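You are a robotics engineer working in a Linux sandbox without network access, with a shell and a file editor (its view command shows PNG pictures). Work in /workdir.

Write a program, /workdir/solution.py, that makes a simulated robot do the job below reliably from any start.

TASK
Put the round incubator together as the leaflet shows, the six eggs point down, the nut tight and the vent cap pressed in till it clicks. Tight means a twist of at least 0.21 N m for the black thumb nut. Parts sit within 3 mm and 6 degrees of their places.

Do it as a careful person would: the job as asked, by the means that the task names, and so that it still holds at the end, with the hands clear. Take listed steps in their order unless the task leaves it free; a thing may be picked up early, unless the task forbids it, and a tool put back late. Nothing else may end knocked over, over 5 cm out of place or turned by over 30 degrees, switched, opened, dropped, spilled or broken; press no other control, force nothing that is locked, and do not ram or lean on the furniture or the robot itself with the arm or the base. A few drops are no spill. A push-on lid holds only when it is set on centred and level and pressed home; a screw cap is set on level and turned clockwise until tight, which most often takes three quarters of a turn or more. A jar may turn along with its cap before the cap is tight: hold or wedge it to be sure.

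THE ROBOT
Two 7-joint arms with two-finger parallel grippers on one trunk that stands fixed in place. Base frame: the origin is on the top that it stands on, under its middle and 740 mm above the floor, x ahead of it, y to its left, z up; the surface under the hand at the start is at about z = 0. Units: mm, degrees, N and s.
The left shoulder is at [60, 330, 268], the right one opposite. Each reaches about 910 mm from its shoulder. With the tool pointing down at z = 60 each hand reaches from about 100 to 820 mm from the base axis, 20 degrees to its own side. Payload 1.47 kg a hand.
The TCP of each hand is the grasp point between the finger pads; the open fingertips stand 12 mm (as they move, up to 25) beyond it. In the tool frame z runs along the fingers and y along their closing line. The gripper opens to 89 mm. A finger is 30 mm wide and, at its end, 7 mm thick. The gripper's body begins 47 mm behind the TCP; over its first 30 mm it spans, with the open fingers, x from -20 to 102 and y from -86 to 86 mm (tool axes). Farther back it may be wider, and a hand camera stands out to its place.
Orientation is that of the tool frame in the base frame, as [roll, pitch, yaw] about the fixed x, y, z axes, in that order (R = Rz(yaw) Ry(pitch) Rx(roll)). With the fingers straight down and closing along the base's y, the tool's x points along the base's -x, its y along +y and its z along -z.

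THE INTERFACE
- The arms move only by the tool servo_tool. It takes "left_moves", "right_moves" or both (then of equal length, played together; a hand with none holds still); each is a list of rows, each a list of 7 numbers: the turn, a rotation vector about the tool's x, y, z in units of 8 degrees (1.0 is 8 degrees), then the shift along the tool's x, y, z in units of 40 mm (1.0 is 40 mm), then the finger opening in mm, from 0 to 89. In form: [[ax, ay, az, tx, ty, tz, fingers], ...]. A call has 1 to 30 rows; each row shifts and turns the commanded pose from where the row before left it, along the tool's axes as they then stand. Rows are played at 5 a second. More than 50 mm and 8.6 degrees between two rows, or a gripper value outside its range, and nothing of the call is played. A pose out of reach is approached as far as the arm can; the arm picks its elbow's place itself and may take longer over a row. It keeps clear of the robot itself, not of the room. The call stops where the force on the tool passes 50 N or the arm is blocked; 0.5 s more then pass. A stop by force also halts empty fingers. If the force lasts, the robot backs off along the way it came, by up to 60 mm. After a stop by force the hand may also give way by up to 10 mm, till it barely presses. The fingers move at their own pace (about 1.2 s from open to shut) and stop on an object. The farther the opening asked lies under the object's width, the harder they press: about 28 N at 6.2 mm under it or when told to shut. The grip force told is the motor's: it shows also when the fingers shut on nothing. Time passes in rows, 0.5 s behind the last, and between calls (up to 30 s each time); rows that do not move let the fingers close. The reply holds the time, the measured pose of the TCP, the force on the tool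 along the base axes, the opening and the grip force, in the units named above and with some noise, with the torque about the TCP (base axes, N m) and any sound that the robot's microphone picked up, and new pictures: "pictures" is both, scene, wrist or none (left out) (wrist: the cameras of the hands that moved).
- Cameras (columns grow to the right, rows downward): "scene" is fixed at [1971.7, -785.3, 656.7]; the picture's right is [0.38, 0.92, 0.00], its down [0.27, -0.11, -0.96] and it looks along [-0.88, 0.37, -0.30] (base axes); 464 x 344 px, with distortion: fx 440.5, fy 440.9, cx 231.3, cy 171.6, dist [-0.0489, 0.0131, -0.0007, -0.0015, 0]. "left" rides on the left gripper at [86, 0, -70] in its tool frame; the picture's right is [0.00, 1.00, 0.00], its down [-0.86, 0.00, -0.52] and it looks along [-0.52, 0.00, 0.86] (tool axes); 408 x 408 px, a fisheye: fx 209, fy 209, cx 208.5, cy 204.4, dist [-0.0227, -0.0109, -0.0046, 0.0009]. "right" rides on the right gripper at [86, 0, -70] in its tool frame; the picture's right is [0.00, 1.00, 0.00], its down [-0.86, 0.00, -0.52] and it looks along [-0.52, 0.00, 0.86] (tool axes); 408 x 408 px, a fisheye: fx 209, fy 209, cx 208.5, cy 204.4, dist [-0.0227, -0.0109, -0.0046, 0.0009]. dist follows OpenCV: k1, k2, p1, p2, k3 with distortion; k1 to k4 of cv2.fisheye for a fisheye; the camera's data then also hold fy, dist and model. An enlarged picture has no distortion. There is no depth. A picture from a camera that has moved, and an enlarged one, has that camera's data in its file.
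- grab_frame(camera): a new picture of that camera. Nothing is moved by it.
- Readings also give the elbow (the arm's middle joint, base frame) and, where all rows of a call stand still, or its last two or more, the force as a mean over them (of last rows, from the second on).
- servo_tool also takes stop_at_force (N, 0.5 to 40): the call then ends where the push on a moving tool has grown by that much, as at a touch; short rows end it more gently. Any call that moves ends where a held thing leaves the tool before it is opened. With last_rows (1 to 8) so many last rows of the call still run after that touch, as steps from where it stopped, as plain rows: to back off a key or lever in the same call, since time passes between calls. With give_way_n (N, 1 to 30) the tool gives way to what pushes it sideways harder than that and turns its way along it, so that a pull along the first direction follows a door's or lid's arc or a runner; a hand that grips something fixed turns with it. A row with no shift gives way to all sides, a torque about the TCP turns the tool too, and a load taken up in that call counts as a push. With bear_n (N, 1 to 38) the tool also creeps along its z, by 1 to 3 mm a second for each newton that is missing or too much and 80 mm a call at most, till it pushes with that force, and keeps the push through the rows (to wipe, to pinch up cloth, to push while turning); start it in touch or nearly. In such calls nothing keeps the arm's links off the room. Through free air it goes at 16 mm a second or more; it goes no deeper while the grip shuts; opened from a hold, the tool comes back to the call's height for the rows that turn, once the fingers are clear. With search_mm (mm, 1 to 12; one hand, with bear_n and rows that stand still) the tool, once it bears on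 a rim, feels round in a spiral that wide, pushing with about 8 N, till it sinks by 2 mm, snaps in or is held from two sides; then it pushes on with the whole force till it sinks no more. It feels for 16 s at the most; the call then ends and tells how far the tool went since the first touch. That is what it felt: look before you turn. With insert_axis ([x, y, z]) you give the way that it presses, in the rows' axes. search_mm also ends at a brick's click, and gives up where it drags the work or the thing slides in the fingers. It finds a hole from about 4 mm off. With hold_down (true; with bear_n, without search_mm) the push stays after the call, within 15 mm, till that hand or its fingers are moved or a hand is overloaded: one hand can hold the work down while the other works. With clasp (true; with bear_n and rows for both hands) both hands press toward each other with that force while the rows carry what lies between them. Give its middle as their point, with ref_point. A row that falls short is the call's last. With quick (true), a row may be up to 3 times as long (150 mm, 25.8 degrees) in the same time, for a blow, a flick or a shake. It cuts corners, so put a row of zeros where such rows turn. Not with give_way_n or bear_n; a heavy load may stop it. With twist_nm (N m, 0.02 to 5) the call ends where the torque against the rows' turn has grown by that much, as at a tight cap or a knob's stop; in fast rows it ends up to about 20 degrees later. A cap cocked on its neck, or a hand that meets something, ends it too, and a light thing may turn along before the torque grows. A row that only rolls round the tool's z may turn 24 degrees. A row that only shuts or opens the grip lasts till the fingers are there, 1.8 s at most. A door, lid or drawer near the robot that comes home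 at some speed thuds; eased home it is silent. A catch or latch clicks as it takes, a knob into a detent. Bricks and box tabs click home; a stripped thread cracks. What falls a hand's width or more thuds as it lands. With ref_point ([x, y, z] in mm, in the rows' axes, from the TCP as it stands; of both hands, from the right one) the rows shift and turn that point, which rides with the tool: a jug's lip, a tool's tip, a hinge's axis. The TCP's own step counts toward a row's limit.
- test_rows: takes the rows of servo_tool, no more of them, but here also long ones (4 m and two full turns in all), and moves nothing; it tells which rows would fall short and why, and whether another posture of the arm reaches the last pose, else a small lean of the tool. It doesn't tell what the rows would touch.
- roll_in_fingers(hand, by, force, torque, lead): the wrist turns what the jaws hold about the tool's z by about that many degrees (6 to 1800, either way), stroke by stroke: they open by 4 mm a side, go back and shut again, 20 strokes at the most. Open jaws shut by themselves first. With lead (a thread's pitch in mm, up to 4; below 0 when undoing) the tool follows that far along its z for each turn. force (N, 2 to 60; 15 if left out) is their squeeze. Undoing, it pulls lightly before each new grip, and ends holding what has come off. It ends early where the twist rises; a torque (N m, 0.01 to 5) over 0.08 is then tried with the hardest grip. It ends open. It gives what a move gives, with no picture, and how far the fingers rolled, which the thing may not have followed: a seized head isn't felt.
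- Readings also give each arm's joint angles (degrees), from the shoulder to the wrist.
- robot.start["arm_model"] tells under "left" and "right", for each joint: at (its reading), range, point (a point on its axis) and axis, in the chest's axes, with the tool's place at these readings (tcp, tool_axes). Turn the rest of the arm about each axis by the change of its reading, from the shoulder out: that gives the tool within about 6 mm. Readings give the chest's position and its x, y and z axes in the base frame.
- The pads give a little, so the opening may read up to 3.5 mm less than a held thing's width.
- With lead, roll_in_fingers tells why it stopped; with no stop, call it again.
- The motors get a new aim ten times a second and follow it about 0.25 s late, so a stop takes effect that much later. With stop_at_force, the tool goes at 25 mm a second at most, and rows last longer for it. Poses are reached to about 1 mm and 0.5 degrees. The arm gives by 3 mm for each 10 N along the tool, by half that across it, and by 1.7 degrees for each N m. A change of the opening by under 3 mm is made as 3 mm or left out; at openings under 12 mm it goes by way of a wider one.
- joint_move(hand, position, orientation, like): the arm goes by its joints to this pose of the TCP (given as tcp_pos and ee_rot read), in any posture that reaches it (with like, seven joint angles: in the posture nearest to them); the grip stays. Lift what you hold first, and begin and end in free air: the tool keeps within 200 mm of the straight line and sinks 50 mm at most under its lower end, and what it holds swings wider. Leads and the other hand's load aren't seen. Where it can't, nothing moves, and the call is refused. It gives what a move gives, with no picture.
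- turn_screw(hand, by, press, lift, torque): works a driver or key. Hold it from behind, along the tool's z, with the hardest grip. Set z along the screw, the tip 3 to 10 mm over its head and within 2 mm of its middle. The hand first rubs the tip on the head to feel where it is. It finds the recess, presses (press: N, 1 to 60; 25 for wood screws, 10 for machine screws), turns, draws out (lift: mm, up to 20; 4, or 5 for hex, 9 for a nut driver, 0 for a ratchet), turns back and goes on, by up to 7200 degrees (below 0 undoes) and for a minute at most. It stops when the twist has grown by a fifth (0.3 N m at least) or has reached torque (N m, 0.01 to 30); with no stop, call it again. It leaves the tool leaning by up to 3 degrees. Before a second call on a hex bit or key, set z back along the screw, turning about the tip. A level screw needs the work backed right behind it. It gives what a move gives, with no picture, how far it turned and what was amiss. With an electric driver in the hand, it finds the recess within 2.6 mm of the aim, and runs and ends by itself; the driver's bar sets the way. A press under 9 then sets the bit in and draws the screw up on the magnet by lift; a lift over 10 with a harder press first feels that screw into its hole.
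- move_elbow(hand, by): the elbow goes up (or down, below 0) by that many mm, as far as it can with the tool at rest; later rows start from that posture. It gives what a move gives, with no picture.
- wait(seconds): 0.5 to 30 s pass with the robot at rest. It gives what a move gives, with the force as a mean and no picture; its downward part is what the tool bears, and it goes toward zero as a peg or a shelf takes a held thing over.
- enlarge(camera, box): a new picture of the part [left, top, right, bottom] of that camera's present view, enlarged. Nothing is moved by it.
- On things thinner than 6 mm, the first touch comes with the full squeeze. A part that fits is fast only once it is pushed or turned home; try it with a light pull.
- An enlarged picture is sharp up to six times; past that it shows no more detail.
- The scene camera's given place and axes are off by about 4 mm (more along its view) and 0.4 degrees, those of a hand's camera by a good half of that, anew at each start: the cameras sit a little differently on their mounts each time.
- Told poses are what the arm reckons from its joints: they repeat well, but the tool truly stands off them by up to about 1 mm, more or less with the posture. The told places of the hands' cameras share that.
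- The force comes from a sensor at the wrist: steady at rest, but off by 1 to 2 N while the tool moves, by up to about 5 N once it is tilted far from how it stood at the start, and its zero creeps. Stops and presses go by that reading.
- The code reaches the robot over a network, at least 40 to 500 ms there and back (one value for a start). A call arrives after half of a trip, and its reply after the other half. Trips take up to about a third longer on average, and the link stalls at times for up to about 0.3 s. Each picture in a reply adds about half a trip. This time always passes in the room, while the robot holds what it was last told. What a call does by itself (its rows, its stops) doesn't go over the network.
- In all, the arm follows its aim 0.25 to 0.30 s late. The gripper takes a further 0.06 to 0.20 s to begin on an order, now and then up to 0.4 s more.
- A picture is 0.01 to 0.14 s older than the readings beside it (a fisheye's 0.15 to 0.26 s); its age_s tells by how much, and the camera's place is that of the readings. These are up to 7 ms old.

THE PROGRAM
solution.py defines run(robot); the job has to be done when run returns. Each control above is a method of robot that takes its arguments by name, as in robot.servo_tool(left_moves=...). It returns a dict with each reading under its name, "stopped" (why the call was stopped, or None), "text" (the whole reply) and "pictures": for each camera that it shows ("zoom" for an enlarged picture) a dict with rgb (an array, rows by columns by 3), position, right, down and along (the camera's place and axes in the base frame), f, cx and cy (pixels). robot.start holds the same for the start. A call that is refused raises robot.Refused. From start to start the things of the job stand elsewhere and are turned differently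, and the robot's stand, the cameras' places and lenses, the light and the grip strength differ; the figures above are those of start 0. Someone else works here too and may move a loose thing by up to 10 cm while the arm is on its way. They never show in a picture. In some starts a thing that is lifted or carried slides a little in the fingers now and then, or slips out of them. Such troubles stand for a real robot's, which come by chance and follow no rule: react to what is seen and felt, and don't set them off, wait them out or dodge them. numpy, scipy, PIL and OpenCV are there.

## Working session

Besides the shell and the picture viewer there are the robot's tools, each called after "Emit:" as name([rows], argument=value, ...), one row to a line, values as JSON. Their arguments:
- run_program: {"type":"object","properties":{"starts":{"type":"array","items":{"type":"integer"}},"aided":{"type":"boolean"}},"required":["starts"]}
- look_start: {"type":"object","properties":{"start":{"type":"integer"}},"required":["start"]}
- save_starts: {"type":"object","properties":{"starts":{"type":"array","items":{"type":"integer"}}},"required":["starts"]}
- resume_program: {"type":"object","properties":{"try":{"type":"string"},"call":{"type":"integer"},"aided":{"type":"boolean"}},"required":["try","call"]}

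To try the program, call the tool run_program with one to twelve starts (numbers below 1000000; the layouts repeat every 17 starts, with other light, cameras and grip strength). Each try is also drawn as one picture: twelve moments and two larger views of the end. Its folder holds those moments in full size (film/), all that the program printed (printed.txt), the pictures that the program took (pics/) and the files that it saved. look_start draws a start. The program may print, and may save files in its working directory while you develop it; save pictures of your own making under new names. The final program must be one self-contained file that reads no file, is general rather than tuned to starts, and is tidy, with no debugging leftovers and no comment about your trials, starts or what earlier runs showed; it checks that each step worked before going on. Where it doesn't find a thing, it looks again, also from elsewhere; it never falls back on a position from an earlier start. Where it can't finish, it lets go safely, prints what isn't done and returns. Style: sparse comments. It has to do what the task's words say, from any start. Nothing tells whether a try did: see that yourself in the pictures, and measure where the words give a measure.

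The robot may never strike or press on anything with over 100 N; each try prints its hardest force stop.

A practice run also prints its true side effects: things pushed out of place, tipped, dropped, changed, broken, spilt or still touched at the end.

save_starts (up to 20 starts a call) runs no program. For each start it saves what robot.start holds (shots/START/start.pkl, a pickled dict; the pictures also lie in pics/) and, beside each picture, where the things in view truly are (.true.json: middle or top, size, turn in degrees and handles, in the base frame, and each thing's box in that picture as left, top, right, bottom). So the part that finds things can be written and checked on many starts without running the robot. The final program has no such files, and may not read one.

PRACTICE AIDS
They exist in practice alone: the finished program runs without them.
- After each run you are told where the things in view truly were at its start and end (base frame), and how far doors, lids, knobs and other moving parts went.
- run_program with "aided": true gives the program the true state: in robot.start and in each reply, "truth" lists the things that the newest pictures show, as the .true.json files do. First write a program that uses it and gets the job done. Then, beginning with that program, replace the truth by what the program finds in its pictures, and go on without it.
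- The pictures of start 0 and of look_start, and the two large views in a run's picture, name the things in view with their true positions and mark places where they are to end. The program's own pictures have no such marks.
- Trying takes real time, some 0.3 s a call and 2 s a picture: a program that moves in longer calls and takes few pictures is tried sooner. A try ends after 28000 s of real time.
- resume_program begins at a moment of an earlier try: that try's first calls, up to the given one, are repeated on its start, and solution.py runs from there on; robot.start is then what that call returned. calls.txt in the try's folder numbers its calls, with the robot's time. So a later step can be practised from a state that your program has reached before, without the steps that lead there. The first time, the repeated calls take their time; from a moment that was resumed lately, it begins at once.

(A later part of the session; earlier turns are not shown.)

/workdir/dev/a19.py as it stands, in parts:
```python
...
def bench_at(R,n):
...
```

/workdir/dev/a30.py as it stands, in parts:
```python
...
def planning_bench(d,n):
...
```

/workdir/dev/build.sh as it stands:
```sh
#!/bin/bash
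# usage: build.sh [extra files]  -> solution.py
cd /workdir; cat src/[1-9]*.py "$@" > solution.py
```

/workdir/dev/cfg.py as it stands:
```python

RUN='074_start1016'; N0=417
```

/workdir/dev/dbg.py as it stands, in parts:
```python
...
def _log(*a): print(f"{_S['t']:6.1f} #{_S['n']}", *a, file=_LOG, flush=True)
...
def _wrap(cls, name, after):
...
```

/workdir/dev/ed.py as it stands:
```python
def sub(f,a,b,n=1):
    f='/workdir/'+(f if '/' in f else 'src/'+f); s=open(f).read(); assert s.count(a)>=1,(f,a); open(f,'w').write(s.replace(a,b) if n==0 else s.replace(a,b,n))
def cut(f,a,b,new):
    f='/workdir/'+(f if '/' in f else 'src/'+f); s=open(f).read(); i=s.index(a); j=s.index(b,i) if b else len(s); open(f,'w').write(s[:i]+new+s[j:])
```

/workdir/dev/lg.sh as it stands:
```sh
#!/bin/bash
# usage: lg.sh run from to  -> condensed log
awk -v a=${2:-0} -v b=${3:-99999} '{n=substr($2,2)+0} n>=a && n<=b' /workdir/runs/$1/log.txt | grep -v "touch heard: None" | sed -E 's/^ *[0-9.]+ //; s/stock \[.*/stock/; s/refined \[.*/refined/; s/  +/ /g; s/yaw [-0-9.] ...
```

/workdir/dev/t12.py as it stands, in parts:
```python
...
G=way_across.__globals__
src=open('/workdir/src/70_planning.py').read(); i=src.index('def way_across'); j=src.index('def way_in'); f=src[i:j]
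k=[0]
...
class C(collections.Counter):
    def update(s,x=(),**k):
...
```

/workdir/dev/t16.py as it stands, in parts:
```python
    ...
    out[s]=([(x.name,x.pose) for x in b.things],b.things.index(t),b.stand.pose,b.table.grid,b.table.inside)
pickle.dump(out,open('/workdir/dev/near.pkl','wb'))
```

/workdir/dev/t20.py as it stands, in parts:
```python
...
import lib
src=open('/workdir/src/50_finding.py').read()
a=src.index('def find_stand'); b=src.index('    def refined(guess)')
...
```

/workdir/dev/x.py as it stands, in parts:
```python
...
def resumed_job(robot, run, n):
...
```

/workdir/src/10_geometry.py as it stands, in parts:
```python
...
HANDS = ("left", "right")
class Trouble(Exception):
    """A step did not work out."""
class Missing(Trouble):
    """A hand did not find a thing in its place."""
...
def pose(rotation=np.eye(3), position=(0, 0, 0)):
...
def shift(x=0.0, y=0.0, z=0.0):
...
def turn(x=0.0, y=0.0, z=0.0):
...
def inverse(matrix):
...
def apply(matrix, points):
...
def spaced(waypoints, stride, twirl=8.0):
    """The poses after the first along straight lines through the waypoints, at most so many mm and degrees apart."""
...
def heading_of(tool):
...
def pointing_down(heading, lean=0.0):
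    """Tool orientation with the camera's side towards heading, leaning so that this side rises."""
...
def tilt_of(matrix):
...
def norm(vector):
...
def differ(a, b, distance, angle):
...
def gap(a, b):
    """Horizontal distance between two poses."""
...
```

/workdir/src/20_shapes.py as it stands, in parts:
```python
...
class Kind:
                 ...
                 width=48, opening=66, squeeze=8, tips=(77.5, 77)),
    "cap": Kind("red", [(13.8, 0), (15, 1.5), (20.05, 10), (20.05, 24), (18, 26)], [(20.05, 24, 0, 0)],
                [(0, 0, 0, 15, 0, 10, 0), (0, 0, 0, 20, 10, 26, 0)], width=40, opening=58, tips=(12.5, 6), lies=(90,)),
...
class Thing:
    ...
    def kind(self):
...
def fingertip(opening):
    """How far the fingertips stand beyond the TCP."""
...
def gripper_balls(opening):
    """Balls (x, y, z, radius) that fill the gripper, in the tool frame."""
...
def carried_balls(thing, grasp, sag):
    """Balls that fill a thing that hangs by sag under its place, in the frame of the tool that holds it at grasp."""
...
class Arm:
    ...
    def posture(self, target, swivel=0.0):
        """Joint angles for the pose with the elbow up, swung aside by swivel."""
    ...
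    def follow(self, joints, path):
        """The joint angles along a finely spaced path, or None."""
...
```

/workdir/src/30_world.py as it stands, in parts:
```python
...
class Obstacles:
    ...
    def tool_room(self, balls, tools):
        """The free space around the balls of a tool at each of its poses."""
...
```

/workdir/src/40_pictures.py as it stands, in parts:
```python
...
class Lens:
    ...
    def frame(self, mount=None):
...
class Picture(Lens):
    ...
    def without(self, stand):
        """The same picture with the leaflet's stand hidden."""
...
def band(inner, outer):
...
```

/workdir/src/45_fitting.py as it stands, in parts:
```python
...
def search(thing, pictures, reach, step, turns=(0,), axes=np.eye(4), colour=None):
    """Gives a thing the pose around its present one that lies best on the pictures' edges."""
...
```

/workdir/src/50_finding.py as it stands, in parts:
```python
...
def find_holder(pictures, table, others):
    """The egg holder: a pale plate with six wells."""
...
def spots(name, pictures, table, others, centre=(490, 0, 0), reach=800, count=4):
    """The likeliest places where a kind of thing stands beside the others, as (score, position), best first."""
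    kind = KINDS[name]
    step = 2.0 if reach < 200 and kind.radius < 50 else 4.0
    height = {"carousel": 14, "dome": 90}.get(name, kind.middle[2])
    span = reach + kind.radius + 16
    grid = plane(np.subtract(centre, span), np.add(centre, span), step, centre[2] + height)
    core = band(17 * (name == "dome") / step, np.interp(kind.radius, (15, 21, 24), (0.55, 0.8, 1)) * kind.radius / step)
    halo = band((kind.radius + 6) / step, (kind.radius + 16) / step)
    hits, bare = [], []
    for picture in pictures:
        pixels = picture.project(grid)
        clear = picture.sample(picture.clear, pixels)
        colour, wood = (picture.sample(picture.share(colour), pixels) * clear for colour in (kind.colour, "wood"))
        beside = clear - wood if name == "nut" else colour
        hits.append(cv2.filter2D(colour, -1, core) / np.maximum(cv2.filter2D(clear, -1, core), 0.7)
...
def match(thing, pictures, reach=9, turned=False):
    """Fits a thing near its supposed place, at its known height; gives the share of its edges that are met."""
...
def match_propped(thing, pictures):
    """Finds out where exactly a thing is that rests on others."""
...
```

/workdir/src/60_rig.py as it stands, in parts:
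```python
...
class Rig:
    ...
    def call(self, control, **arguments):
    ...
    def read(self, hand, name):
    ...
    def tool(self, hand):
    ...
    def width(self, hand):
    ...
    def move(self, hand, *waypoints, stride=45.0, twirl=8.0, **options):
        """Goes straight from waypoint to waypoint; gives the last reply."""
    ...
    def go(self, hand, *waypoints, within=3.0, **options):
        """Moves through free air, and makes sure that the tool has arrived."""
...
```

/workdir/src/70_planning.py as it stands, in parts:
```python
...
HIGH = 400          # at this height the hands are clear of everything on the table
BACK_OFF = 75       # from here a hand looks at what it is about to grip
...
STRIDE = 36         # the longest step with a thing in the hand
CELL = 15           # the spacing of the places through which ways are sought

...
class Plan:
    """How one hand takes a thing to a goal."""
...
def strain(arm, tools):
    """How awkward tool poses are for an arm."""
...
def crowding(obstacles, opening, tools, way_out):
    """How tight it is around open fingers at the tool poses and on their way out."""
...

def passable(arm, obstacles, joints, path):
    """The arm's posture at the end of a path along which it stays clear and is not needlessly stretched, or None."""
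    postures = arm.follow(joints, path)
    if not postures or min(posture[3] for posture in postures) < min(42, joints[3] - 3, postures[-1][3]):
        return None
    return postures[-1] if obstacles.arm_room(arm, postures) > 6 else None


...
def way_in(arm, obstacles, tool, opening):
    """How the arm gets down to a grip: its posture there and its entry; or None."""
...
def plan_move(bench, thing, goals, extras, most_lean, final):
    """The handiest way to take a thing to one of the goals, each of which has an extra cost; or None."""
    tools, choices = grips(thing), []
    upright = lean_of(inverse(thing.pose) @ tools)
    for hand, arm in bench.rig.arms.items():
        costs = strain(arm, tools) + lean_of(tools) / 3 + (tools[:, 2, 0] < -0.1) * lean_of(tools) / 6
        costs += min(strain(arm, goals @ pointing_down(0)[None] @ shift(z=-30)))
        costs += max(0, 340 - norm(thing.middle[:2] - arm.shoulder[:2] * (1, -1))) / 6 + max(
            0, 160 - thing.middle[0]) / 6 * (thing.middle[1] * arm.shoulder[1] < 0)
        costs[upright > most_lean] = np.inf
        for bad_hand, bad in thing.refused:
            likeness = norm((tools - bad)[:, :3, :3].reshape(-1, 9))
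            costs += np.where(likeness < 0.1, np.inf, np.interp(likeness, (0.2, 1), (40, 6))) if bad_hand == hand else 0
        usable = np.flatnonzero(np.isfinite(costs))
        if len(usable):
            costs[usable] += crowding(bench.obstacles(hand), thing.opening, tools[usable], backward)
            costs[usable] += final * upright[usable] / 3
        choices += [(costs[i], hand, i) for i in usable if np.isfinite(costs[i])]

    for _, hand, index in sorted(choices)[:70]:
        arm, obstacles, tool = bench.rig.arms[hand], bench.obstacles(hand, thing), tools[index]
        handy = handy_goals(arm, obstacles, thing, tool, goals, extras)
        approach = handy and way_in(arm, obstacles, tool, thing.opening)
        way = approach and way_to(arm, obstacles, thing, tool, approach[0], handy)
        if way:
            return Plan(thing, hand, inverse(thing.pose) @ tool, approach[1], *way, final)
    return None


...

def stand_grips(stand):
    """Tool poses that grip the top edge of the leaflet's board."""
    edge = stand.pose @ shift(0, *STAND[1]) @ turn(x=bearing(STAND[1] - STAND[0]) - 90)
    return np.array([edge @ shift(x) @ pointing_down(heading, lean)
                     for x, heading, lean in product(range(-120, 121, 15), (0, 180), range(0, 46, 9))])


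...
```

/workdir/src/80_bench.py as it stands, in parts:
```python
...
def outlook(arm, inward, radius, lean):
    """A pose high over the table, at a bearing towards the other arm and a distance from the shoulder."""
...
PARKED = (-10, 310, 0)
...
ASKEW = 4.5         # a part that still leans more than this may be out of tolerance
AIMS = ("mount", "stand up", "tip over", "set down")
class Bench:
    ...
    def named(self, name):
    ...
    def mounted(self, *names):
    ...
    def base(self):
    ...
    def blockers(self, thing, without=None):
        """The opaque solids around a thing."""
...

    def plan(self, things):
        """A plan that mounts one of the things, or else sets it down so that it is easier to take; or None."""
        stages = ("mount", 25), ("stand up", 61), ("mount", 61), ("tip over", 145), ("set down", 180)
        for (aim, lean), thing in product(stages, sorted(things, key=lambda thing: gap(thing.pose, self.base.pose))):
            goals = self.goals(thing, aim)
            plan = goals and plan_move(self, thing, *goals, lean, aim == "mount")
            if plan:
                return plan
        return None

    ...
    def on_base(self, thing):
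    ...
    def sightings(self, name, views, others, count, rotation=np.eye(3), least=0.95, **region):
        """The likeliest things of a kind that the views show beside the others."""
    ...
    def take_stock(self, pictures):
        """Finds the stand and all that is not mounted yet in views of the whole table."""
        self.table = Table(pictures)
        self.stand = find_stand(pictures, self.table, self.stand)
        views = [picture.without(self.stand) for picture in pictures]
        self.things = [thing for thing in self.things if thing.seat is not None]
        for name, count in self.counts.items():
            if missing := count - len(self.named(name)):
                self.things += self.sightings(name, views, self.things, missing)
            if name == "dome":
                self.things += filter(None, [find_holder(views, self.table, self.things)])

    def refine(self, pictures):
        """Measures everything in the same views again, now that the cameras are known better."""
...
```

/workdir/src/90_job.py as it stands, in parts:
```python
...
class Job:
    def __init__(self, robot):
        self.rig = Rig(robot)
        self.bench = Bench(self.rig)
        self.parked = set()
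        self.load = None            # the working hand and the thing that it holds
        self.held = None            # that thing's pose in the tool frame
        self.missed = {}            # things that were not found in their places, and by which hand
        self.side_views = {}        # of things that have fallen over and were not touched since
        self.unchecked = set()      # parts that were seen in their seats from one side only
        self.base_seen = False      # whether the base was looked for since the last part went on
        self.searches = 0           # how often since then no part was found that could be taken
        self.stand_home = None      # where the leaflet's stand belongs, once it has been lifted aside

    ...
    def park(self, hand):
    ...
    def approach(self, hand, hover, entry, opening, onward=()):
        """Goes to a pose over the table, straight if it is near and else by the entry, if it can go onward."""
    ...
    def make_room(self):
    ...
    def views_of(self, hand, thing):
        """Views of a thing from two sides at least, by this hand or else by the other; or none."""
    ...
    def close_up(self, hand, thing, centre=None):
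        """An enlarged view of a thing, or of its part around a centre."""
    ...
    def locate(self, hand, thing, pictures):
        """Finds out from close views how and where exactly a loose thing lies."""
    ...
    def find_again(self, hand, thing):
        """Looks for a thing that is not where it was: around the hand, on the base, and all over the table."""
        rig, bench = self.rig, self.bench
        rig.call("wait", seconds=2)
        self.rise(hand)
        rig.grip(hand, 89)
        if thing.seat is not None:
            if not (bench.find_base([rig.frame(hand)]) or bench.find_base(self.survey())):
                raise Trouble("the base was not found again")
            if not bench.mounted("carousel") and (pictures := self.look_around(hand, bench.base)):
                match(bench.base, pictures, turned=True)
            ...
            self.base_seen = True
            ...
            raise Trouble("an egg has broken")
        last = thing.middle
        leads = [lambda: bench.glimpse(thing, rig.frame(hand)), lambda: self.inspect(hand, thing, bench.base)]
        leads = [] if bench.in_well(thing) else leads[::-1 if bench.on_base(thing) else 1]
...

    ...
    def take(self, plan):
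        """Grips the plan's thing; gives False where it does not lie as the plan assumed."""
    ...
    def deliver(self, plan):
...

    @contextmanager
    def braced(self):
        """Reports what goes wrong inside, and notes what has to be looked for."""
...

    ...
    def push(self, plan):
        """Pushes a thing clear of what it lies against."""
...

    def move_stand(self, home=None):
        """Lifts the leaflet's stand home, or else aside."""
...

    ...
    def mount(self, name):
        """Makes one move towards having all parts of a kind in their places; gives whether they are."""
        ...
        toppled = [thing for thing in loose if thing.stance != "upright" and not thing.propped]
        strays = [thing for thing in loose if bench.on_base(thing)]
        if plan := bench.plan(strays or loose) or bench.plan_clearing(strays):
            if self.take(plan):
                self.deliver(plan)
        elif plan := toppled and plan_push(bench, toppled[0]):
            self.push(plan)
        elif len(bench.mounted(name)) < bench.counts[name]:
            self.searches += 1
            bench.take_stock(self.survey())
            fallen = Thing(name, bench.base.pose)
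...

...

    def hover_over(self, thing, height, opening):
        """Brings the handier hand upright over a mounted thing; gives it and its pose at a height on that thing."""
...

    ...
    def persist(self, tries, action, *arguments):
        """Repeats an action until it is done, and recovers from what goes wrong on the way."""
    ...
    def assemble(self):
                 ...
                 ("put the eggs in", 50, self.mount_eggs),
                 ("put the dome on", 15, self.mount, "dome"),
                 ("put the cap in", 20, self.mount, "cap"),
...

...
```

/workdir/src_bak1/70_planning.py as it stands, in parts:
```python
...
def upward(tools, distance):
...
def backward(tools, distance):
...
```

```bash
cd /workdir/dev; cat lib.py | head; cat > /tmp/e.py <<'E'
import sys; sys.path.insert(0,'/workdir/dev')
from ed import *
sub('20_shapes.py','''    "cap": Kind("red"''','''    "overturned dome": Kind("teal", [(24.2, 21), (24.2, 22)], [(15.5, 22, 0, 0)],
                            [(0, 0, 0, 24, 0, 22, 0), (0, 0, 0, 94.5, 20, 56, 18), (0, 0, 90, 94.5, 47, 95, 0)],
                            opening=30),
    "cap": Kind("red"''')
sub('50_finding.py','''    core = band(17 * (name == "dome") / step,''','''    core = band(17 * ("dome" in name) / step,''')
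sub('80_bench.py','''            if name == "dome":
                self.things += filter(None, [find_holder(views, self.table, self.things)])
''','''            if name == "dome":
                self.things += [] if self.named(name) else self.sightings("overturned dome", views, self.things, 1)
                self.things += filter(None, [find_holder(views, self.table, self.things)])
''')
sub('70_planning.py','''def stand_grips(stand):''','''def handing_over(arm, point):
    """An upright pose of a hand at its side of the hand-over, and a level one that has a tool point at that place."""
    side = np.sign(arm.shoulder[1])
    return (shift(HANDOVER[0], 240 * side, HIGH) @ pointing_down(-90 * side),
            shift(*HANDOVER) @ pointing_down(-90 * side, 90) @ shift(*np.negative(point)))


def plan_holding_out(bench, dome):
    """The handiest way to lift the overturned dome by its rim and offer its knob to the other hand; or None."""
    grasps = np.array([turn(z=angle) @ shift(93, 0, 68 + fingertip(0)) @ pointing_down(heading)
                       for angle, heading in product(range(0, 360, 15), (-90, 90))])
    tools, opening, choices = dome.pose @ grasps, dome.kind.opening, []
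    for hand, arm in bench.rig.arms.items():
        costs = strain(arm, tools) + crowding(bench.obstacles(hand, dome), opening + 20, tools, backward)
        choices += [(costs[i], hand, i) for i in np.flatnonzero(np.isfinite(costs))]
    for _, hand, index in sorted(choices):
        arm, obstacles, grasp = bench.rig.arms[hand], bench.obstacles(hand, dome), grasps[index]
        if approach := way_in(arm, obstacles, tools[index], opening):
            path = [upward(tools[index], BACK_OFF), approach[1][0], *handing_over(arm, inverse(grasp)[:3, 3])]
            steps = spaced([upward(tools[index], 10), *path], 30)
            room = obstacles.tool_room(np.vstack([gripper_balls(0), carried_balls(dome, grasp, 0)]), steps)
            if room.min() > min(room[0] - 3, 8) and passable(arm, obstacles, approach[0], steps) is not None:
                return Plan(dome, hand, grasp, approach[1], path, path[-1] @ inverse(grasp), False)
    return None


def stand_grips(stand):''')
sub('70_planning.py','''CELL = 15 ''','''HANDOVER = (450, 0, 460)    # where the dome goes from hand to hand
CELL = 15 ''')
sub('90_job.py','''    def move_stand(self, home=None):''','''    def take_over(self, hand, dome):
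        """Grips the knob of the dome that the other hand holds out."""
        rig = self.rig
        ready, grip = handing_over(rig.arms[hand], (0, 0, fingertip(dome.kind.width) - 16))
        self.parked.discard(hand)
        rig.opening[hand] = 89
        rig.go(hand, ready, backward(grip, BACK_OFF))
        if not rig.move(hand, grip, stride=5, stop_at_force=3)["stopped"]:
            if abs(rig.grip(hand, dome.kind.width - dome.kind.squeeze) - dome.kind.width) < 4:
                self.bench.things.append(dome)
                self.load, self.held = (hand, dome), inverse(rig.tool(hand)) @ dome.pose
                self.held[1, 3] -= apply(self.held, dome.kind.middle)[1]
                return [grip, ready]
        rig.grip(hand, 89)
        rig.go(hand, backward(grip, BACK_OFF), ready)
        raise Trouble("the fingers did not close on the dome's knob")

    def turn_over(self, dome):
        """Passes the overturned dome from hand to hand, so that it hangs the right way up."""
        rig, plan = self.rig, plan_holding_out(self.bench, dome)
        if not plan:
            self.bench.things.remove(dome)
            raise Trouble("no way to turn the dome over was found")
        hand, other, grip = plan.hand, HANDS[plan.hand == "left"], dome.pose @ plan.grasp
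        self.approach(hand, backward(grip, BACK_OFF), plan.entry, dome.kind.opening, [grip, *plan.path])
        picture = self.close_up(hand, dome)
        self.bench.things.remove(dome)
        self.locate(hand, dome, [picture])
        grip, away = shift(*(dome.pose @ plan.grasp - grip)[:3, 3]) @ grip, []
        if not rig.move(hand, grip, stride=5, stop_at_force=3)["stopped"] and 0.5 < rig.grip(hand, 0) < 8:
            with self.braced():
                rig.go(hand, *plan.path, stride=20, twirl=5)
                away = self.take_over(other, Thing("dome", plan.goal @ shift(z=95) @ turn(x=180)))
            if not away and rig.tool(hand)[2, 3] > HIGH:
                rig.go(hand, *plan.path[::-1], stride=20, twirl=5)
                rig.move(hand, grip, stride=5, stop_at_force=3)
        rig.grip(hand, dome.kind.opening)
        rig.go(hand, backward(rig.tool(hand), BACK_OFF), *plan.path[-2:-1] * bool(away))
        if away:
            self.park(hand)
            rig.go(other, *away, stride=20, twirl=5)

    def move_stand(self, home=None):''')
sub('90_job.py','''            self.push(plan)
        elif len(''','''            self.push(plan)
        elif name == "dome" and (overturned := bench.named("overturned dome")):
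            self.turn_over(overturned[0])
        elif len(''')
E
python /tmp/e.py; cd /workdir; dev/build.sh; cd dev; cat > a40.py <<'E'
from a30 import *
import time
R=Run('074_start1016')
for n in (471,509,561,625,663,715,779):
    b=planning_bench('074_start1016',n); ns=[k for k in R.nums if k<=n][-12:]
    P=[R.pic(k) for k in ns]; b.take_stock(P)
    views=[p.without(b.stand) for p in P]
    others=[t for t in b.things if 'dome' not in t.name]
    sp=spots('overturned dome',views,b.table,others,count=3)
    print(n,[(t.name,t.pose[:2,3].round()) for t in b.things if t.seat is None],[(round(s,2),p[:2].round()) for s,p in sp], match(Thing('overturned dome',shift(*sp[0][1])),views))
    for d in b.named('overturned dome'):
        t0=time.time(); p=plan_holding_out(b,d); print('   ',p and (p.hand,p.grasp[:3,3].round(),heading_of(d.pose@p.grasp),p.path[-1][:3,3]),round(time.time()-t0,1))
for h,arm in b.rig.arms.items():
    pk=outlook(arm,*PARKED); ready,grip=handing_over(arm,(0,0,0)); J=arm.follow(arm.posture(pk),spaced([pk,ready,backward(grip,75),grip],30)); print(h,J and np.round(J[::5]+J[-1:]))
    print(arm.limits.T)
E
python a40.py
```

```text
import glob as _g
for _f in sorted(_g.glob('/workdir/src/[1-9]*.py')): exec(compile(open(_f).read(),_f,'exec'))
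np.set_printoptions(precision=2,suppress=True,linewidth=200)
471 [('overturned dome', array([ 216., -171.])), ('holder', array([257., 106.])), ('cap', array([860., 220.]))] [(0.77, array([ 218., -172.])), (0.14, array([ 202., -136.])), (0.11, array([ 234., -208.]))] 0.40791763657737173
    ('right', array([ 90., -24.,  92.]), np.float64(75.00000000000003), array([543.  , -92.26, 460.  ])) 0.1
509 [('overturned dome', array([ 216., -170.])), ('holder', array([256., 106.])), ('cap', array([860., 220.]))] [(0.75, array([ 218., -172.])), (0.14, array([ 202., -136.])), (0.1, array([ 234., -208.]))] 0.4160071887438499
    ('right', array([ 90., -24.,  92.]), np.float64(75.00000000000003), array([543.  , -92.26, 460.  ])) 0.1
561 [('overturned dome', array([ 216., -170.])), ('holder', array([257., 106.])), ('cap', array([860., 219.]))] [(0.76, array([ 218., -172.])), (0.13, array([ 202., -136.])), (0.12, array([ 234., -208.]))] 0.3728664208382364
    ('right', array([ 90., -24.,  92.]), np.float64(75.00000000000003), array([543.  , -92.26, 460.  ])) 0.1
625 [('overturned dome', array([ 162., -130.])), ('holder', array([256., 106.])), ('cap', array([860., 220.]))] [(0.7, array([ 166., -132.])), (0.14, array([ 138., -104.])), (0.11, array([ 130., -148.]))] 0.36915353464470285
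    ('right', array([93.,  0., 92.]), np.float64(90.0), array([543.  , -92.26, 460.  ])) 0.1
663 [('overturned dome', array([ 162., -130.])), ('holder', array([256., 106.])), ('cap', array([860., 220.]))] [(0.7, array([ 162., -128.])), (0.15, array([ 158., -168.])), (0.14, array([ 198., -144.]))] 0.3699426301563216
    ('right', array([93.,  0., 92.]), np.float64(90.0), array([543.  , -92.26, 460.  ])) 0.1
715 [('overturned dome', array([ 162., -130.])), ('holder', array([256., 106.])), ('cap', array([860., 219.]))] [(0.7, array([ 166., -132.])), (0.14, array([ 138., -104.])), (0.11, array([ 130., -148.]))] 0.35795174973842425
    ('right', array([93.,  0., 92.]), np.float64(90.0), array([543.  , -92.26, 460.  ])) 0.1
779 [('overturned dome', array([ 162., -130.])), ('holder', array([256., 106.])), ('cap', array([860., 220.]))] [(0.72, array([ 166., -132.])), (0.14, array([150., -96.])), (0.12, array([ 150., -168.]))] 0.33253752594825414
    ('right', array([93.,  0., 92.]), np.float64(90.0), array([543.  , -92.26, 460.  ])) 0.1
left [[  -8.  -30.    0.  116.    0.   93.   -5.]
 [   2.  -24.   -0.  112.   -0.   92.  -34.]
 [  11.  -17.   -0.  106.   -0.   91.  -64.]
 [  14.  -15.   -7.  106.   21.   87.  -83.]
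 [  17.  -18.  -15.  118.   56.   81.  -98.]
 [  24.  -15.  -16.  129.   90.   80. -115.]
 [  27.  -13.  -12.  127.   95.   74. -116.]]
[[-175. -116. -175.   -3. -175.  -95. -175.]
 [ 175.  118.  175.  181.  175.  178.  175.]]
right [[  -8.  -30.    0.  116.    0.   93.   -5.]
 [   2.  -24.   -0.  112.   -0.   92.  -34.]
 [  11.  -17.   -0.  106.   -0.   91.  -64.]
 [  14.  -16.   -7.  106.   21.   87.  -83.]
 [  17.  -18.  -15.  118.   56.   81.  -98.]
 [  24.  -15.  -16.  129.   90.   80. -115.]
 [  27.  -13.  -12.  127.   95.   74. -116.]]
[[-175. -116. -175.   -3. -175.  -95. -175.]
 [ 175.  118.  175.  181.  175.  178.  175.]]
```

```bash
cd /workdir; python - <<'E'
import sys; sys.path.insert(0,'/workdir/dev')
from ed import *
sub('80_bench.py','''                self.things += [] if self.named(name) else self.sightings("overturned dome", views, self.things, 1)
''','''                if not self.named(name):
                    self.things += self.sightings("overturned dome", views, self.things, 1, least=0.75)
''')
E
cat >> dev/dbg.py <<'E'
_ph = plan_holding_out
def plan_holding_out(b, t):
    p = _ph(b, t); _log('HOLD OUT', t.middle, p and (p.hand, p.grasp[:3, 3], heading_of(t.pose @ p.grasp))); return p
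_wrap(Job, 'take_over', lambda s, r, h, t: _log('  take_over', h, s.rig.width(h), [s.rig.read(x, 'wrist_force') for x in HANDS], s.held[:3, 3]))
_wrap(Job, 'turn_over', lambda *a: _log('  turned over'))
_wrap(Rig, 'grip', lambda s, r, h, o: o == 0 and _log('  shut', h, r))
E
cat > dev/e27.py <<'E'

def _run(robot):
    job=resumed_job(robot,RUN,N0); b=job.bench; rig=job.rig
    d=b.named('dome')[0]; d.pose=shift(471,24,123); job.missed[d]='right'
    job.parked={'left'}
    _old=Job.take_over
    def to(s,h,d):
        s.rig.call('grab_frame',camera='scene'); r=_old(s,h,d); s.rig.call('grab_frame',camera='scene'); s.rig.frame(h); return r
    Job.take_over=to
    for step in [(15,job.mount,'dome'),(20,job.mount,'cap'),(3,job.press_home,'cap')]: print(job.persist(*step))
    job.make_room()
E
dev/build.sh dev/dbg.py dev/x.py dev/cfg.py dev/e27.py; python -c "import solution"
```

```text
(no output)
```

Emit:
resume_program(try="074_start1016", call=417, aided=true)

```text
start 1016: the program ran to its end; ended at 1090 s after 139 calls; force stops 0; side effects: none; picture: runs/076_start1016/film.png
truly, at the start (base frame, mm): round incubator base middle [488.0, 38.0, 46.0], turned -178.0 degrees; water pot middle [591.0, -132.0, 13.0], turned 56.0 degrees; water pot middle [725.0, 252.0, 13.0], turned 106.0 degrees; water pot middle [864.0, -9.0, 13.0], turned 85.0 degrees; egg carousel middle [730.0, 61.0, 17.0], turned -172.0 degrees; hatching egg middle [589.0, 260.0, 27.0], turned 60.0 degrees; hatching egg middle [258.0, 73.0, 31.0], turned -178.0 degrees; hatching egg middle [110.0, 105.0, 27.0], turned 54.0 degrees; hatching egg middle [304.0, 232.0, 27.0], turned 58.0 degrees; hatching egg middle [432.0, 262.0, 27.0], turned 56.0 degrees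; hatching egg middle [274.0, 321.0, 27.0], turned 1.0 degrees; clear dome middle [257.0, -82.0, 48.0], turned 176.0 degrees; black thumb nut middle [745.0, -102.0, 9.0], turned 86.0 degrees; vent cap middle [859.0, 219.0, 13.0], turned -20.0 degrees; leaflet middle [505.0, -313.0, 133.0], turned 179.0 degrees; hatching egg holder middle [257.0, 106.0, 13.0], turned -178.0 degrees
truly, at the end (base frame, mm): round incubator base middle [487.0, 38.0, 46.0], turned -178.0 degrees; egg carousel middle [488.0, 29.0, 59.0], turned -177.0 degrees; hatching egg middle [546.0, 33.0, 73.0], turned 29.0 degrees; hatching egg middle [430.0, 26.0, 73.0], turned -176.0 degrees; hatching egg middle [519.0, -19.0, 73.0], turned 154.0 degrees; hatching egg middle [461.0, -22.0, 73.0], turned 1.0 degrees; hatching egg middle [514.0, 81.0, 73.0], turned 91.0 degrees; hatching egg middle [457.0, 77.0, 74.0], turned 40.0 degrees; clear dome middle [489.0, 29.0, 96.0], turned -57.0 degrees; black thumb nut middle [488.0, 30.0, 85.0], turned 93.0 degrees; vent cap middle [489.0, 29.0, 146.0], turned -32.0 degrees; leaflet middle [506.0, -315.0, 133.0], turned 180.0 degrees
True
True
True
```

```bash
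cd /workdir; dev/lg.sh 076_start1016 | cut -c1-200; python dev/fin.py runs/076_start1016; grep -n "grab_frame" runs/076_start1016/calls.txt | tail -5
```

```text
#15 any_way dome 0.28 from [ 311.9 -103.6 127. ] middle [312. -98.8 129.1] [307.3 -99.7 44.2] tilt 3.2 
#15 find_near dome 219.5 False [471. 24. 123.] tilt 0.0 propped
#16 glimpse dome False [471. 24. 123.] tilt 0.0 
#55 stock
#55 find_again dome [471. 24. 123.] tilt 0.0 
#55 !! no plan []
#55 HOLD OUT [ 216.4 -170.5 21.5] ('right', array([ 89.8, -24.1, 92.3]), 75.00000000000003)
#59 examine 1 overturned dome 0.74 [ 215.3 -171.9 0. ] tilt 0.0 moved [-1. -1.4 0. ]
#61 shut right 5.1
#62 truth clear dome [391.0, -169.0, 380.0] tilt 150 
#63 truth clear dome [452.0, -49.0, 459.0] tilt 90 
#67 take_over left 46.5 [array([ 1.4, -3.8, 1.4]), array([-1.2, -1. , -3. ])] [ 1.4 0.6 101.6]
#73 truth clear dome [451.0, 239.0, 343.0] tilt 0 
#73 turned over
#73 ONWARD [620. 280. 0.] tilt 0.0 relay
#74 hold [0.3 0.9 0.9 0.9] [-0.1 -0.3 3.3 0. 0.2 -0. ] width 46.5
#75 truth clear dome [618.0, 281.0, 69.0] tilt 0 
#76 hold [0.2 0.8 0.8 0.8] [-0.1 1.2 4.3 -0. 0.1 -0. ] width 46.5
#76 ONWARD [620. 280. 0.] tilt 0.0 relay
#77 truth clear dome [620.0, 281.0, 76.0] tilt 1 
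#78 hold [0.8] [ 0.2 0. 0. -0. 0. 0. ] width 46.5
#80 truth clear dome [619.0, 282.0, 54.0] tilt 0 
#84 truth clear dome [620.0, 281.0, 48.0] tilt 0 
#84 lower [ 0.6 -1. -0.9] [-1.5 0.4 3.3]
#86 PLAN dome left [620.6 279. 0. ] tilt 0.0 lean 0 heading 0 -> [487.5 28. 48. ] tilt 0.0 final
#89 examine 1 dome 0.9 [620.3 279. 0. ] tilt 0.0 moved [-0.3 0. 0. ]
#92 measure dome [0.9 0.9] [620.1 279. -0. ] tilt 0.0 moved [-0.2 -0. -0. ]
#93 take True 48.0 27.9
#94 truth clear dome [487.0, 28.0, 171.0] tilt 1 
#95 hold [0.8] [ 0.7 0.6 0. -0. 0.3 -0. ] width 48.0
#96 measure carousel [0.7 0.7] [487.7 27.9 42. ] tilt 0.0 moved [ 0.2 -0.1 0. ]
#98 truth clear dome [487.0, 30.0, 108.0] tilt 0 
#102 truth clear dome [487.0, 30.0, 96.0] tilt 0 
#102 lower [0.5 0.8 3.6] [ 0.4 -0.1 -1.4]
#105 measure dome [0.9 0.9] [487.7 28.3 48. ] tilt 0.1 moved [-0.5 -0.3 0. ]
#105 PLAN cap left [860.2 219.7 0. ] tilt 0.0 lean 24 heading -15 -> [487.7 27.9 135. ] tilt 0.0 final
#110 examine 1 cap 0.98 [858.7 217.3 0. ] tilt 0.0 moved [-1.5 -2.4 0. ]
#113 measure cap [0.9 0.9] [858.8 217.6 0. ] tilt 0.0 moved [0. 0.4 0. ]
#114 take True 39.6 16.4
#115 truth vent cap [489.0, 28.0, 179.0] tilt 0 
#116 hold [0.9] [ 0.5 0.7 0.2 0. 0.2 -0. ] width 39.6
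#117 measure dome [0.7 0.7] [487.6 28. 48. ] tilt 0.0 moved [-0.6 -0.7 0. ]
#118 truth vent cap [487.0, 30.0, 180.0] tilt 0 
#119 truth vent cap [487.0, 29.0, 160.0] tilt 0 
#123 truth vent cap [488.0, 29.0, 147.0] tilt 0 
#123 lower [ 1.1 -0. -0.5] [0.4 0.1 0.8]
#126 measure cap [0.9 0.9] [488.5 27.9 135. ] tilt 0.0 moved [-0.1 -0.1 0. ]
#129 measure cap [0.9 0.9] [488.5 27.8 135. ] tilt 0.0 moved [-0.2 -0.1 0. ]
#136 servo_tool {} stopped: None heard: snap
#137 pressed
#139 END real 337
runs/076_start1016 {'egg carousel': [(59, 0)], 'hatching egg': [(73, 0), (73, 0), (73, 0), (73, 0), (73, 0), (74, 17)], 'clear dome': [(96, 0)], 'black thumb nut': [(85, 0)], 'vent cap': [(147, 0)], 'leaflet': [(133, 0)]} leaflet [([506.0, -315.0, 133.0], 180.0)]
469:469 923.4 s grab_frame
472:472 926.8 s grab_frame
481:481 956.9 s grab_frame
485:485 969.8 s grab_frame
486:486 970.2 s grab_frame
```

View /workdir/runs/076_start1016/film.png

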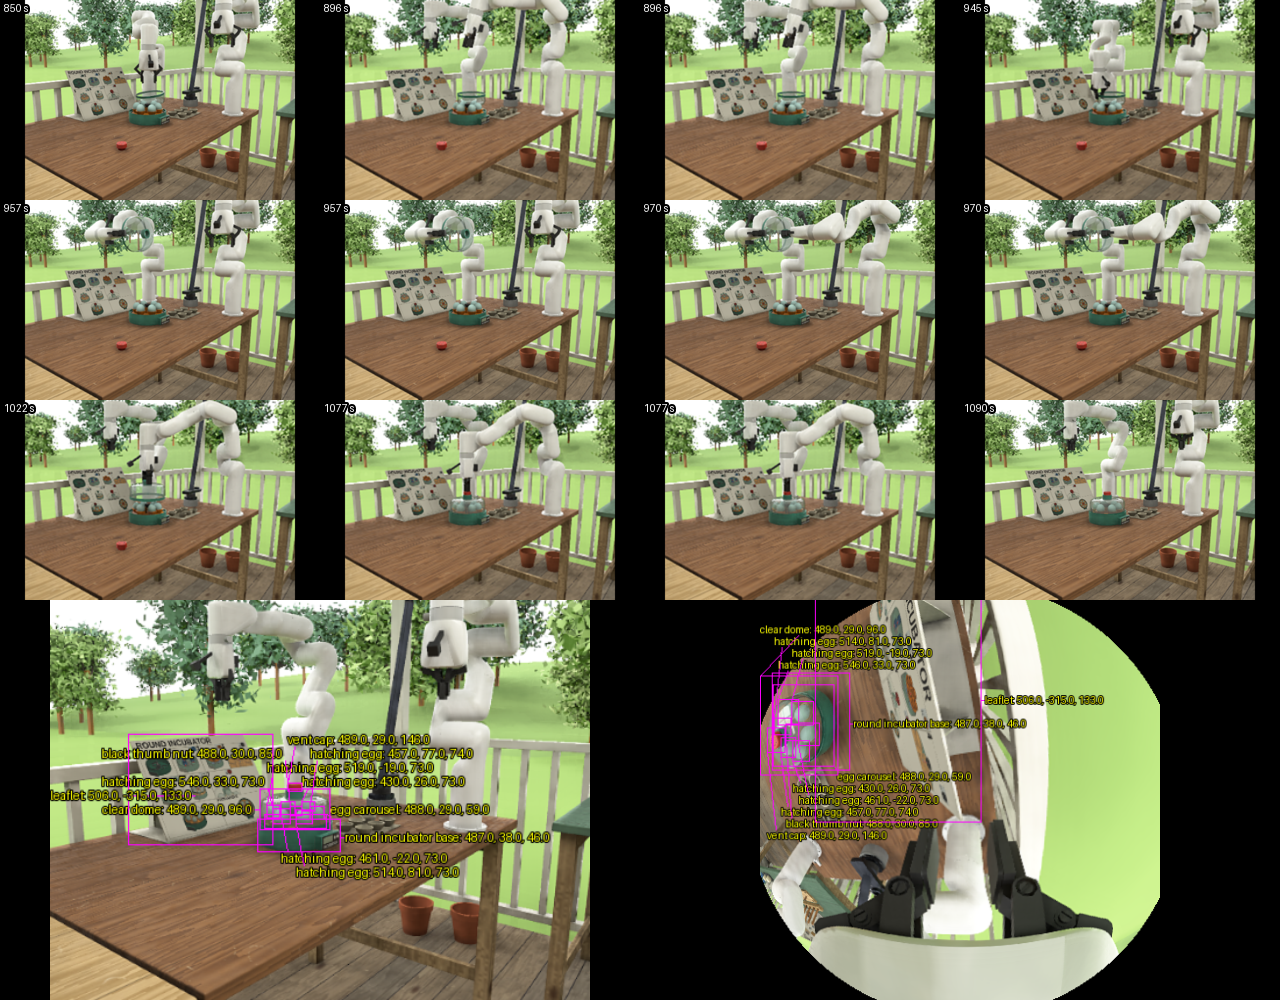

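```bash
cd /workdir; grep -h "propped [23] egg" runs/07[34]_*/log.txt runs/06[89]*/log.txt | awk '{print $6}' | sort -n | uniq -c | head -12; grep -n "def mount_eggs" -A16 src/90_job.py | head -3
```

```text
      1 0.81
      1 0.82
      3 0.83
      3 0.84
      8 0.85
      7 0.86
      7 0.87
     10 0.88
     24 0.89
      9 0.9
      9 0.91
      9 0.92
519:    def mount_eggs(self):
520-        """Once all eggs are in, looks at them from several sides, as one view does not show every lean."""
521-        bench = self.bench
```

```bash
cd /workdir/dev; cat > a41.py <<'E'
from a30 import *
R0=Run('074_start1016')
class R1(Run):
    def __init__(s,d): s.d='/workdir/runs/'+d; s.eyes=R0.eyes; s.arms=R0.arms; s.nums=sorted(int(f[-8:-4]) for f in glob.glob(s.d+'/p[0-9]*.pkl'))
def test(b,P):
    (car,)=b.mounted('carousel'); b.things=[t for t in b.things if t.name!='dome']
    for p in P: p.blockers=b.blockers(car)
    c=copy(car); m=match(c,P); out=f'car {m:.2f} {(c.pose-car.pose)[:2,3]}'
    c=copy(car); c.pose=shift(40,25)@c.pose; m=match(c,P); out+=f' off {m:.2f} |'
    for e in b.named('egg'):
        s=copy(e)
        for p in P: p.blockers=b.blockers(e)
        m=match_propped(s,P); out+=f' {m:.2f}/{tilt_of(s.pose):.1f}'
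    print(out)
R=R1('076_start1016'); b=bench_at(R0,414); test(b,[R.pic(n) for n in R.nums[:6]][1::2])
for d in sorted(glob.glob('/workdir/runs/07[34]_*')):
    R=Run(d); m=re.search(r'#(\d+) +propped ([23]) egg',R.log); n,k=int(m.group(1)),int(m.group(2))
    b=bench_at(R,n+12); test(b,[R.pic(x) for x in [x for x in R.nums if x<=n][-2*k:]][1::2])
E
python a41.py
```

```text
car 0.83 [-0.42  1.41] off 0.14 | 0.87/0.6 0.92/0.4 0.89/0.4 0.82/12.0 0.89/0.4 0.91/0.9
car 0.82 [0.2  0.09] off 0.18 | 0.88/0.5 0.86/0.4 0.91/1.0 0.83/1.3 0.88/0.7 0.89/0.1
car 0.83 [-0.03  0.44] off 0.19 | 0.88/0.7 0.91/1.1 0.93/0.4 0.92/0.9 0.91/1.0 0.88/0.3
car 0.82 [-0.37  0.2 ] off 0.17 | 0.89/1.0 0.90/0.7 0.88/0.4 0.89/0.9 0.90/1.2 0.85/0.1
car 0.83 [-0.5   0.07] off 0.35 | 0.91/0.6 0.87/0.5 0.92/0.9 0.82/0.3 0.89/0.6 0.89/1.3
car 0.82 [-0.54 -0.46] off 0.16 | 0.87/0.8 0.92/0.5 0.91/0.2 0.89/0.5 0.87/0.5 0.89/0.6
car 0.83 [-0.03  0.43] off 0.16 | 0.85/0.3 0.89/0.8 0.85/0.3 0.89/1.2 0.89/1.1 0.83/0.9
car 0.77 [-0.02  0.05] off 0.17 | 0.90/0.4 0.92/0.7 0.85/0.3 0.89/1.2 0.89/0.9 0.89/0.2
car 0.80 [ 0.4  -0.04] off 0.16 | 0.87/0.3 0.84/1.4 0.89/0.9 0.86/1.1 0.88/1.8 0.86/0.5
car 0.79 [-0.07  0.05] off 0.17 | 0.89/0.3 0.90/0.3 0.94/1.1 0.83/1.1 0.92/1.7 0.86/0.5
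car 0.83 [0.33 0.17] off 0.16 | 0.85/0.1 0.84/0.8 0.85/1.7 0.85/0.4 0.91/1.3 0.88/0.8
car 0.80 [-0.21 -0.34] off 0.14 | 0.90/0.7 0.92/1.4 0.90/2.3 0.94/2.4 0.89/0.2 0.87/0.1
car 0.78 [-0.03  0.2 ] off 0.15 | 0.90/0.9 0.89/0.9 0.91/0.9 0.89/1.5 0.86/0.3 0.89/1.9
```

```bash
cd /workdir; cat > /tmp/e.py <<'E'
import sys; sys.path.insert(0,'/workdir/dev')
from ed import *
cut('90_job.py','    def mount_eggs(self):','    def hover_over(','''    def check_eggs(self):
        """Looks at the eggs from several sides, as one view does not show every lean."""
        bench, hand = self.bench, min(HANDS, key=lambda hand: hand in self.parked)
        (carousel,) = bench.mounted("carousel")
        pictures = self.views_of(hand, carousel)[1::2]
        if pictures and match(copy(carousel), pictures) > 0.5:
            for egg in self.unchecked & set(bench.mounted("egg")):
                seen = copy(egg)
                for picture in pictures:
                    picture.blockers = bench.blockers(egg)
                if match_propped(seen, pictures) < 0.5:
                    egg.seat, self.missed[egg] = None, hand
                elif tilt_of(seen.pose) > ASKEW:
                    egg.seat, egg.pose = None, seen.pose
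        elif pictures and not self.base_seen:
            raise Missing(hand, bench.base)
        self.unchecked.clear()

    def mount_eggs(self):
        if self.mount("egg") and self.unchecked:
            self.check_eggs()
        return len(self.bench.mounted("egg")) == self.bench.counts["egg"]

    def mount_dome(self):
        """A dome that has fallen is taken off the base, and the eggs are checked again before it goes on."""
        bench = self.bench
        for dome in set(bench.named("dome")) - set(bench.mounted("dome")):
            if plan := self.unchecked and bench.on_base(dome) and bench.plan([dome], AIMS[1:]):
                self.carry_out(plan)
            if plan or not self.mount_eggs():
                return False
        return self.mount("dome")

''')
sub('90_job.py','''            if self.take(plan):
                self.deliver(plan)
''','''            self.carry_out(plan)
''')
sub('90_job.py','''    @contextmanager
''','''    def carry_out(self, plan):
        if self.take(plan):
            self.deliver(plan)

    @contextmanager
''')
sub('90_job.py','''15, self.mount, "dome")''','''25, self.mount_dome)''')
sub('90_job.py','''        last = thing.middle
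''','''        self.unchecked.update(bench.mounted("egg"))
        last = thing.middle
''')
sub('90_job.py','''# parts that were seen in their seats from one side only''','''# mounted parts that were seen from one side only, or may have been knocked''')
cut('80_bench.py','    def plan(self, things):','            plan = goals and plan_move','''    def plan(self, things, aims=AIMS):
        """A plan that mounts one of the things, or else sets it down so that it is easier to take; or None."""
        stages = ("mount", 25), ("stand up", 61), ("mount", 61), ("tip over", 145), ("set down", 180)
        for (aim, lean), thing in product(stages, sorted(things, key=lambda thing: gap(thing.pose, self.base.pose))):
            goals = aim in aims and self.goals(thing, aim)
''')
cut('90_job.py','    def take_over(self','        rig.grip(hand, 89)\n        rig.go(hand, backward(grip, BACK_OFF), ready)','''    def take_over(self, hand, dome):
        """Grips the knob of the dome that the other hand holds out; gives the way on from there."""
        rig, kind = self.rig, dome.kind
        ready, grip = handing_over(rig.arms[hand], (0, 0, fingertip(kind.width) - 18))
        self.parked.discard(hand)
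        rig.opening[hand] = 89
        rig.go(hand, ready, backward(grip, BACK_OFF))
        rig.move(hand, grip, stride=5, stop_at_force=3)
        if not differ(rig.tool(hand), grip, 6, 5) and abs(rig.grip(hand, kind.width - kind.squeeze) - kind.width) < 4:
            self.bench.things.append(dome)
            self.load, self.held = (hand, dome), inverse(rig.tool(hand)) @ dome.pose
            self.held[1, 3] -= apply(self.held, kind.middle)[1]
            return [ready]
''')
E
python /tmp/e.py; sed -n '/def take_over/,/def move_stand/p' src/90_job.py; sed -n 478,484p runs/076_start1016/calls.txt
```

```text
    def take_over(self, hand, dome):
        """Grips the knob of the dome that the other hand holds out; gives the way on from there."""
        rig, kind = self.rig, dome.kind
        ready, grip = handing_over(rig.arms[hand], (0, 0, fingertip(kind.width) - 18))
        self.parked.discard(hand)
        rig.opening[hand] = 89
        rig.go(hand, ready, backward(grip, BACK_OFF))
        rig.move(hand, grip, stride=5, stop_at_force=3)
        if not differ(rig.tool(hand), grip, 6, 5) and abs(rig.grip(hand, kind.width - kind.squeeze) - kind.width) < 4:
            self.bench.things.append(dome)
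            self.load, self.held = (hand, dome), inverse(rig.tool(hand)) @ dome.pose
            self.held[1, 3] -= apply(self.held, kind.middle)[1]
            return [ready]
        rig.grip(hand, 89)
        rig.go(hand, backward(grip, BACK_OFF), ready)
        raise Trouble("the fingers did not close on the dome's knob")

    def turn_over(self, dome):
        """Passes the overturned dome from hand to hand, so that it hangs the right way up."""
        rig, plan = self.rig, plan_holding_out(self.bench, dome)
        if not plan:
            self.bench.things.remove(dome)
            raise Trouble("no way to turn the dome over was found")
        hand, other, grip = plan.hand, HANDS[plan.hand == "left"], dome.pose @ plan.grasp
        self.approach(hand, backward(grip, BACK_OFF), plan.entry, dome.kind.opening, [grip, *plan.path])
        picture = self.close_up(hand, dome)
        self.bench.things.remove(dome)
        self.locate(hand, dome, [picture])
        grip, away = shift(*(dome.pose @ plan.grasp - grip)[:3, 3]) @ grip, []
        if not rig.move(hand, grip, stride=5, stop_at_force=3)["stopped"] and 0.5 < rig.grip(hand, 0) < 8:
            with self.braced():
                rig.go(hand, *plan.path, stride=20, twirl=5)
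                away = self.take_over(other, Thing("dome", plan.goal @ shift(z=95) @ turn(x=180)))
            if not away and rig.tool(hand)[2, 3] > HIGH:
                rig.go(hand, *plan.path[::-1], stride=20, twirl=5)
                rig.move(hand, grip, stride=5, stop_at_force=3)
        rig.grip(hand, dome.kind.opening)
        rig.go(hand, backward(rig.tool(hand), BACK_OFF), *plan.path[-2:-1] * bool(away))
        if away:
            self.park(hand)
            rig.go(other, *away, stride=20, twirl=5)

    def move_stand(self, home=None):
478 946.4 s servo_tool
479 953.2 s servo_tool
480 956.6 s servo_tool
481 956.9 s grab_frame
482 963.0 s servo_tool
483 967.2 s servo_tool
484 969.5 s servo_tool
```

```bash
cd /workdir; cat > /tmp/e.py <<'E'
import sys; sys.path.insert(0,'/workdir/dev')
from ed import *
cut('90_job.py','    def take_over(self','    def move_stand(','''    def take_over(self, hand, dome):
        """Grips the knob of the dome that the other hand holds out."""
        rig, kind = self.rig, dome.kind
        ready, grip = handing_over(rig.arms[hand], (0, 0, fingertip(kind.width) - 18))
        self.parked.discard(hand)
        rig.opening[hand] = 89
        rig.go(hand, ready, backward(grip, BACK_OFF))
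        rig.move(hand, grip, stride=5, stop_at_force=3)
        if differ(rig.tool(hand), grip, 6, 5) or abs(rig.grip(hand, kind.width - kind.squeeze) - kind.width) > 4:
            rig.grip(hand, 89)
            rig.go(hand, backward(grip, BACK_OFF), ready)
            raise Trouble("the fingers did not close on the dome's knob")
        self.bench.things.append(dome)
        self.load, self.held = (hand, dome), inverse(rig.tool(hand)) @ dome.pose
        self.held[1, 3] -= apply(self.held, kind.middle)[1]

    def turn_over(self, plan):
        """Passes the overturned dome from hand to hand, so that it hangs the right way up."""
        rig, dome, hand, other = self.rig, plan.thing, plan.hand, HANDS[plan.hand == "left"]
        grip, slowly = dome.pose @ plan.grasp, {"stride": 20, "twirl": 5}
        dome.refused.append((hand, grip))
        self.approach(hand, backward(grip, BACK_OFF), plan.entry, dome.kind.opening, [grip, *plan.path])
        self.bench.things.remove(dome)
        self.locate(hand, dome, [self.close_up(hand, dome)])
        grip = dome.pose @ plan.grasp
        if not rig.move(hand, grip, stride=5, stop_at_force=3)["stopped"] and 1 < rig.grip(hand, 0) < 9:
            with self.braced():
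                rig.go(hand, *plan.path, **slowly)
                self.take_over(other, Thing("dome", plan.goal @ shift(z=95) @ turn(x=180)))
            if not self.load:
                rig.move(hand, upward(grip, rig.tool(hand)[2, 3] - grip[2, 3]), **slowly)
                rig.move(hand, grip, stride=5, stop_at_force=3)
        rig.grip(hand, dome.kind.opening)
        rig.go(hand, backward(rig.tool(hand), BACK_OFF))
        if self.load:
            rig.go(hand, handing_over(rig.arms[hand])[0])
            self.park(hand)
            rig.go(other, handing_over(rig.arms[other])[0], **slowly)

''')
sub('90_job.py','''        elif name == "dome" and (overturned := bench.named("overturned dome")):
            self.turn_over(overturned[0])
''','''        elif plan := overturned and plan_holding_out(bench, overturned[0]):
            self.turn_over(plan)
''')
sub('90_job.py','''        strays = [thing for thing in loose if bench.on_base(thing)]
''','''        strays = [thing for thing in loose if bench.on_base(thing)]
        overturned = bench.named(f"overturned {name}")
''')
sub('70_planning.py','def handing_over(arm, point):','def handing_over(arm, point=(0, 0, 0)):')
sub('70_planning.py','''        costs = strain(arm, tools) + crowding(bench.obstacles(hand, dome), opening + 20, tools, backward)
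''','''        costs = strain(arm, tools) + crowding(bench.obstacles(hand, dome), opening + 20, tools, backward)
        costs += aversion(dome, hand, tools)
''')
cut('70_planning.py','''        for bad_hand, bad in thing.refused:''','        usable = np','''        costs += aversion(thing, hand, tools)
''')
sub('70_planning.py','def passable(','''def aversion(thing, hand, tools):
    """An extra cost for tool poses that are like those which have failed on a thing."""
    costs = 0
    for bad in (tool for tried, tool in thing.refused if tried == hand):
        likeness = norm((tools - bad)[:, :3, :3].reshape(-1, 9))
        costs += np.where(likeness < 0.1, np.inf, np.interp(likeness, (0.2, 1), (40, 6)))
    return costs


def passable(''')
E
python /tmp/e.py; dev/build.sh; python dev/lint.py
cat > dev/cfg.py <<'E'

RUN='074_start1016'; N0=417
E
cat > dev/e27.py <<'E'

def _run(robot):
    job=resumed_job(robot,RUN,N0); b=job.bench; rig=job.rig
    d=b.named('dome')[0]; b.things.remove(d)
    # practice: carry the overturned dome to the left side first
    o=Thing('overturned dome',shift(215.5,-172,0)); b.things.append(o); job.parked={'left'}
    p=plan_holding_out(b,o); h=p.hand; g=o.pose@p.grasp
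    job.approach(h,backward(g,BACK_OFF),p.entry,30); rig.move(h,g,stride=5); rig.grip(h,0)
    end=shift(400,250,0)@turn(z=-30)@p.grasp
    job.parked.clear(); rig.go('left',outlook(rig.arms['left'],-45,310,0))
    rig.go(h,upward(g,200),upward(end,200),upward(end,20),stride=20); rig.move(h,upward(end,-4),stride=4,stop_at_force=3); rig.grip(h,30); rig.go(h,upward(end,200)); job.park('right'); job.make_room()
    b.things.remove(o); job.unchecked.update(b.mounted('egg'))
    for step in [(25,job.mount_dome),(20,job.mount,'cap'),(3,job.press_home,'cap')]: print(job.persist(*step))
    job.make_room()
E
dev/build.sh dev/dbg.py dev/x.py dev/cfg.py dev/e27.py; python -c "import solution"
```

```text
once: []
2373 lines; 0 over 120
```

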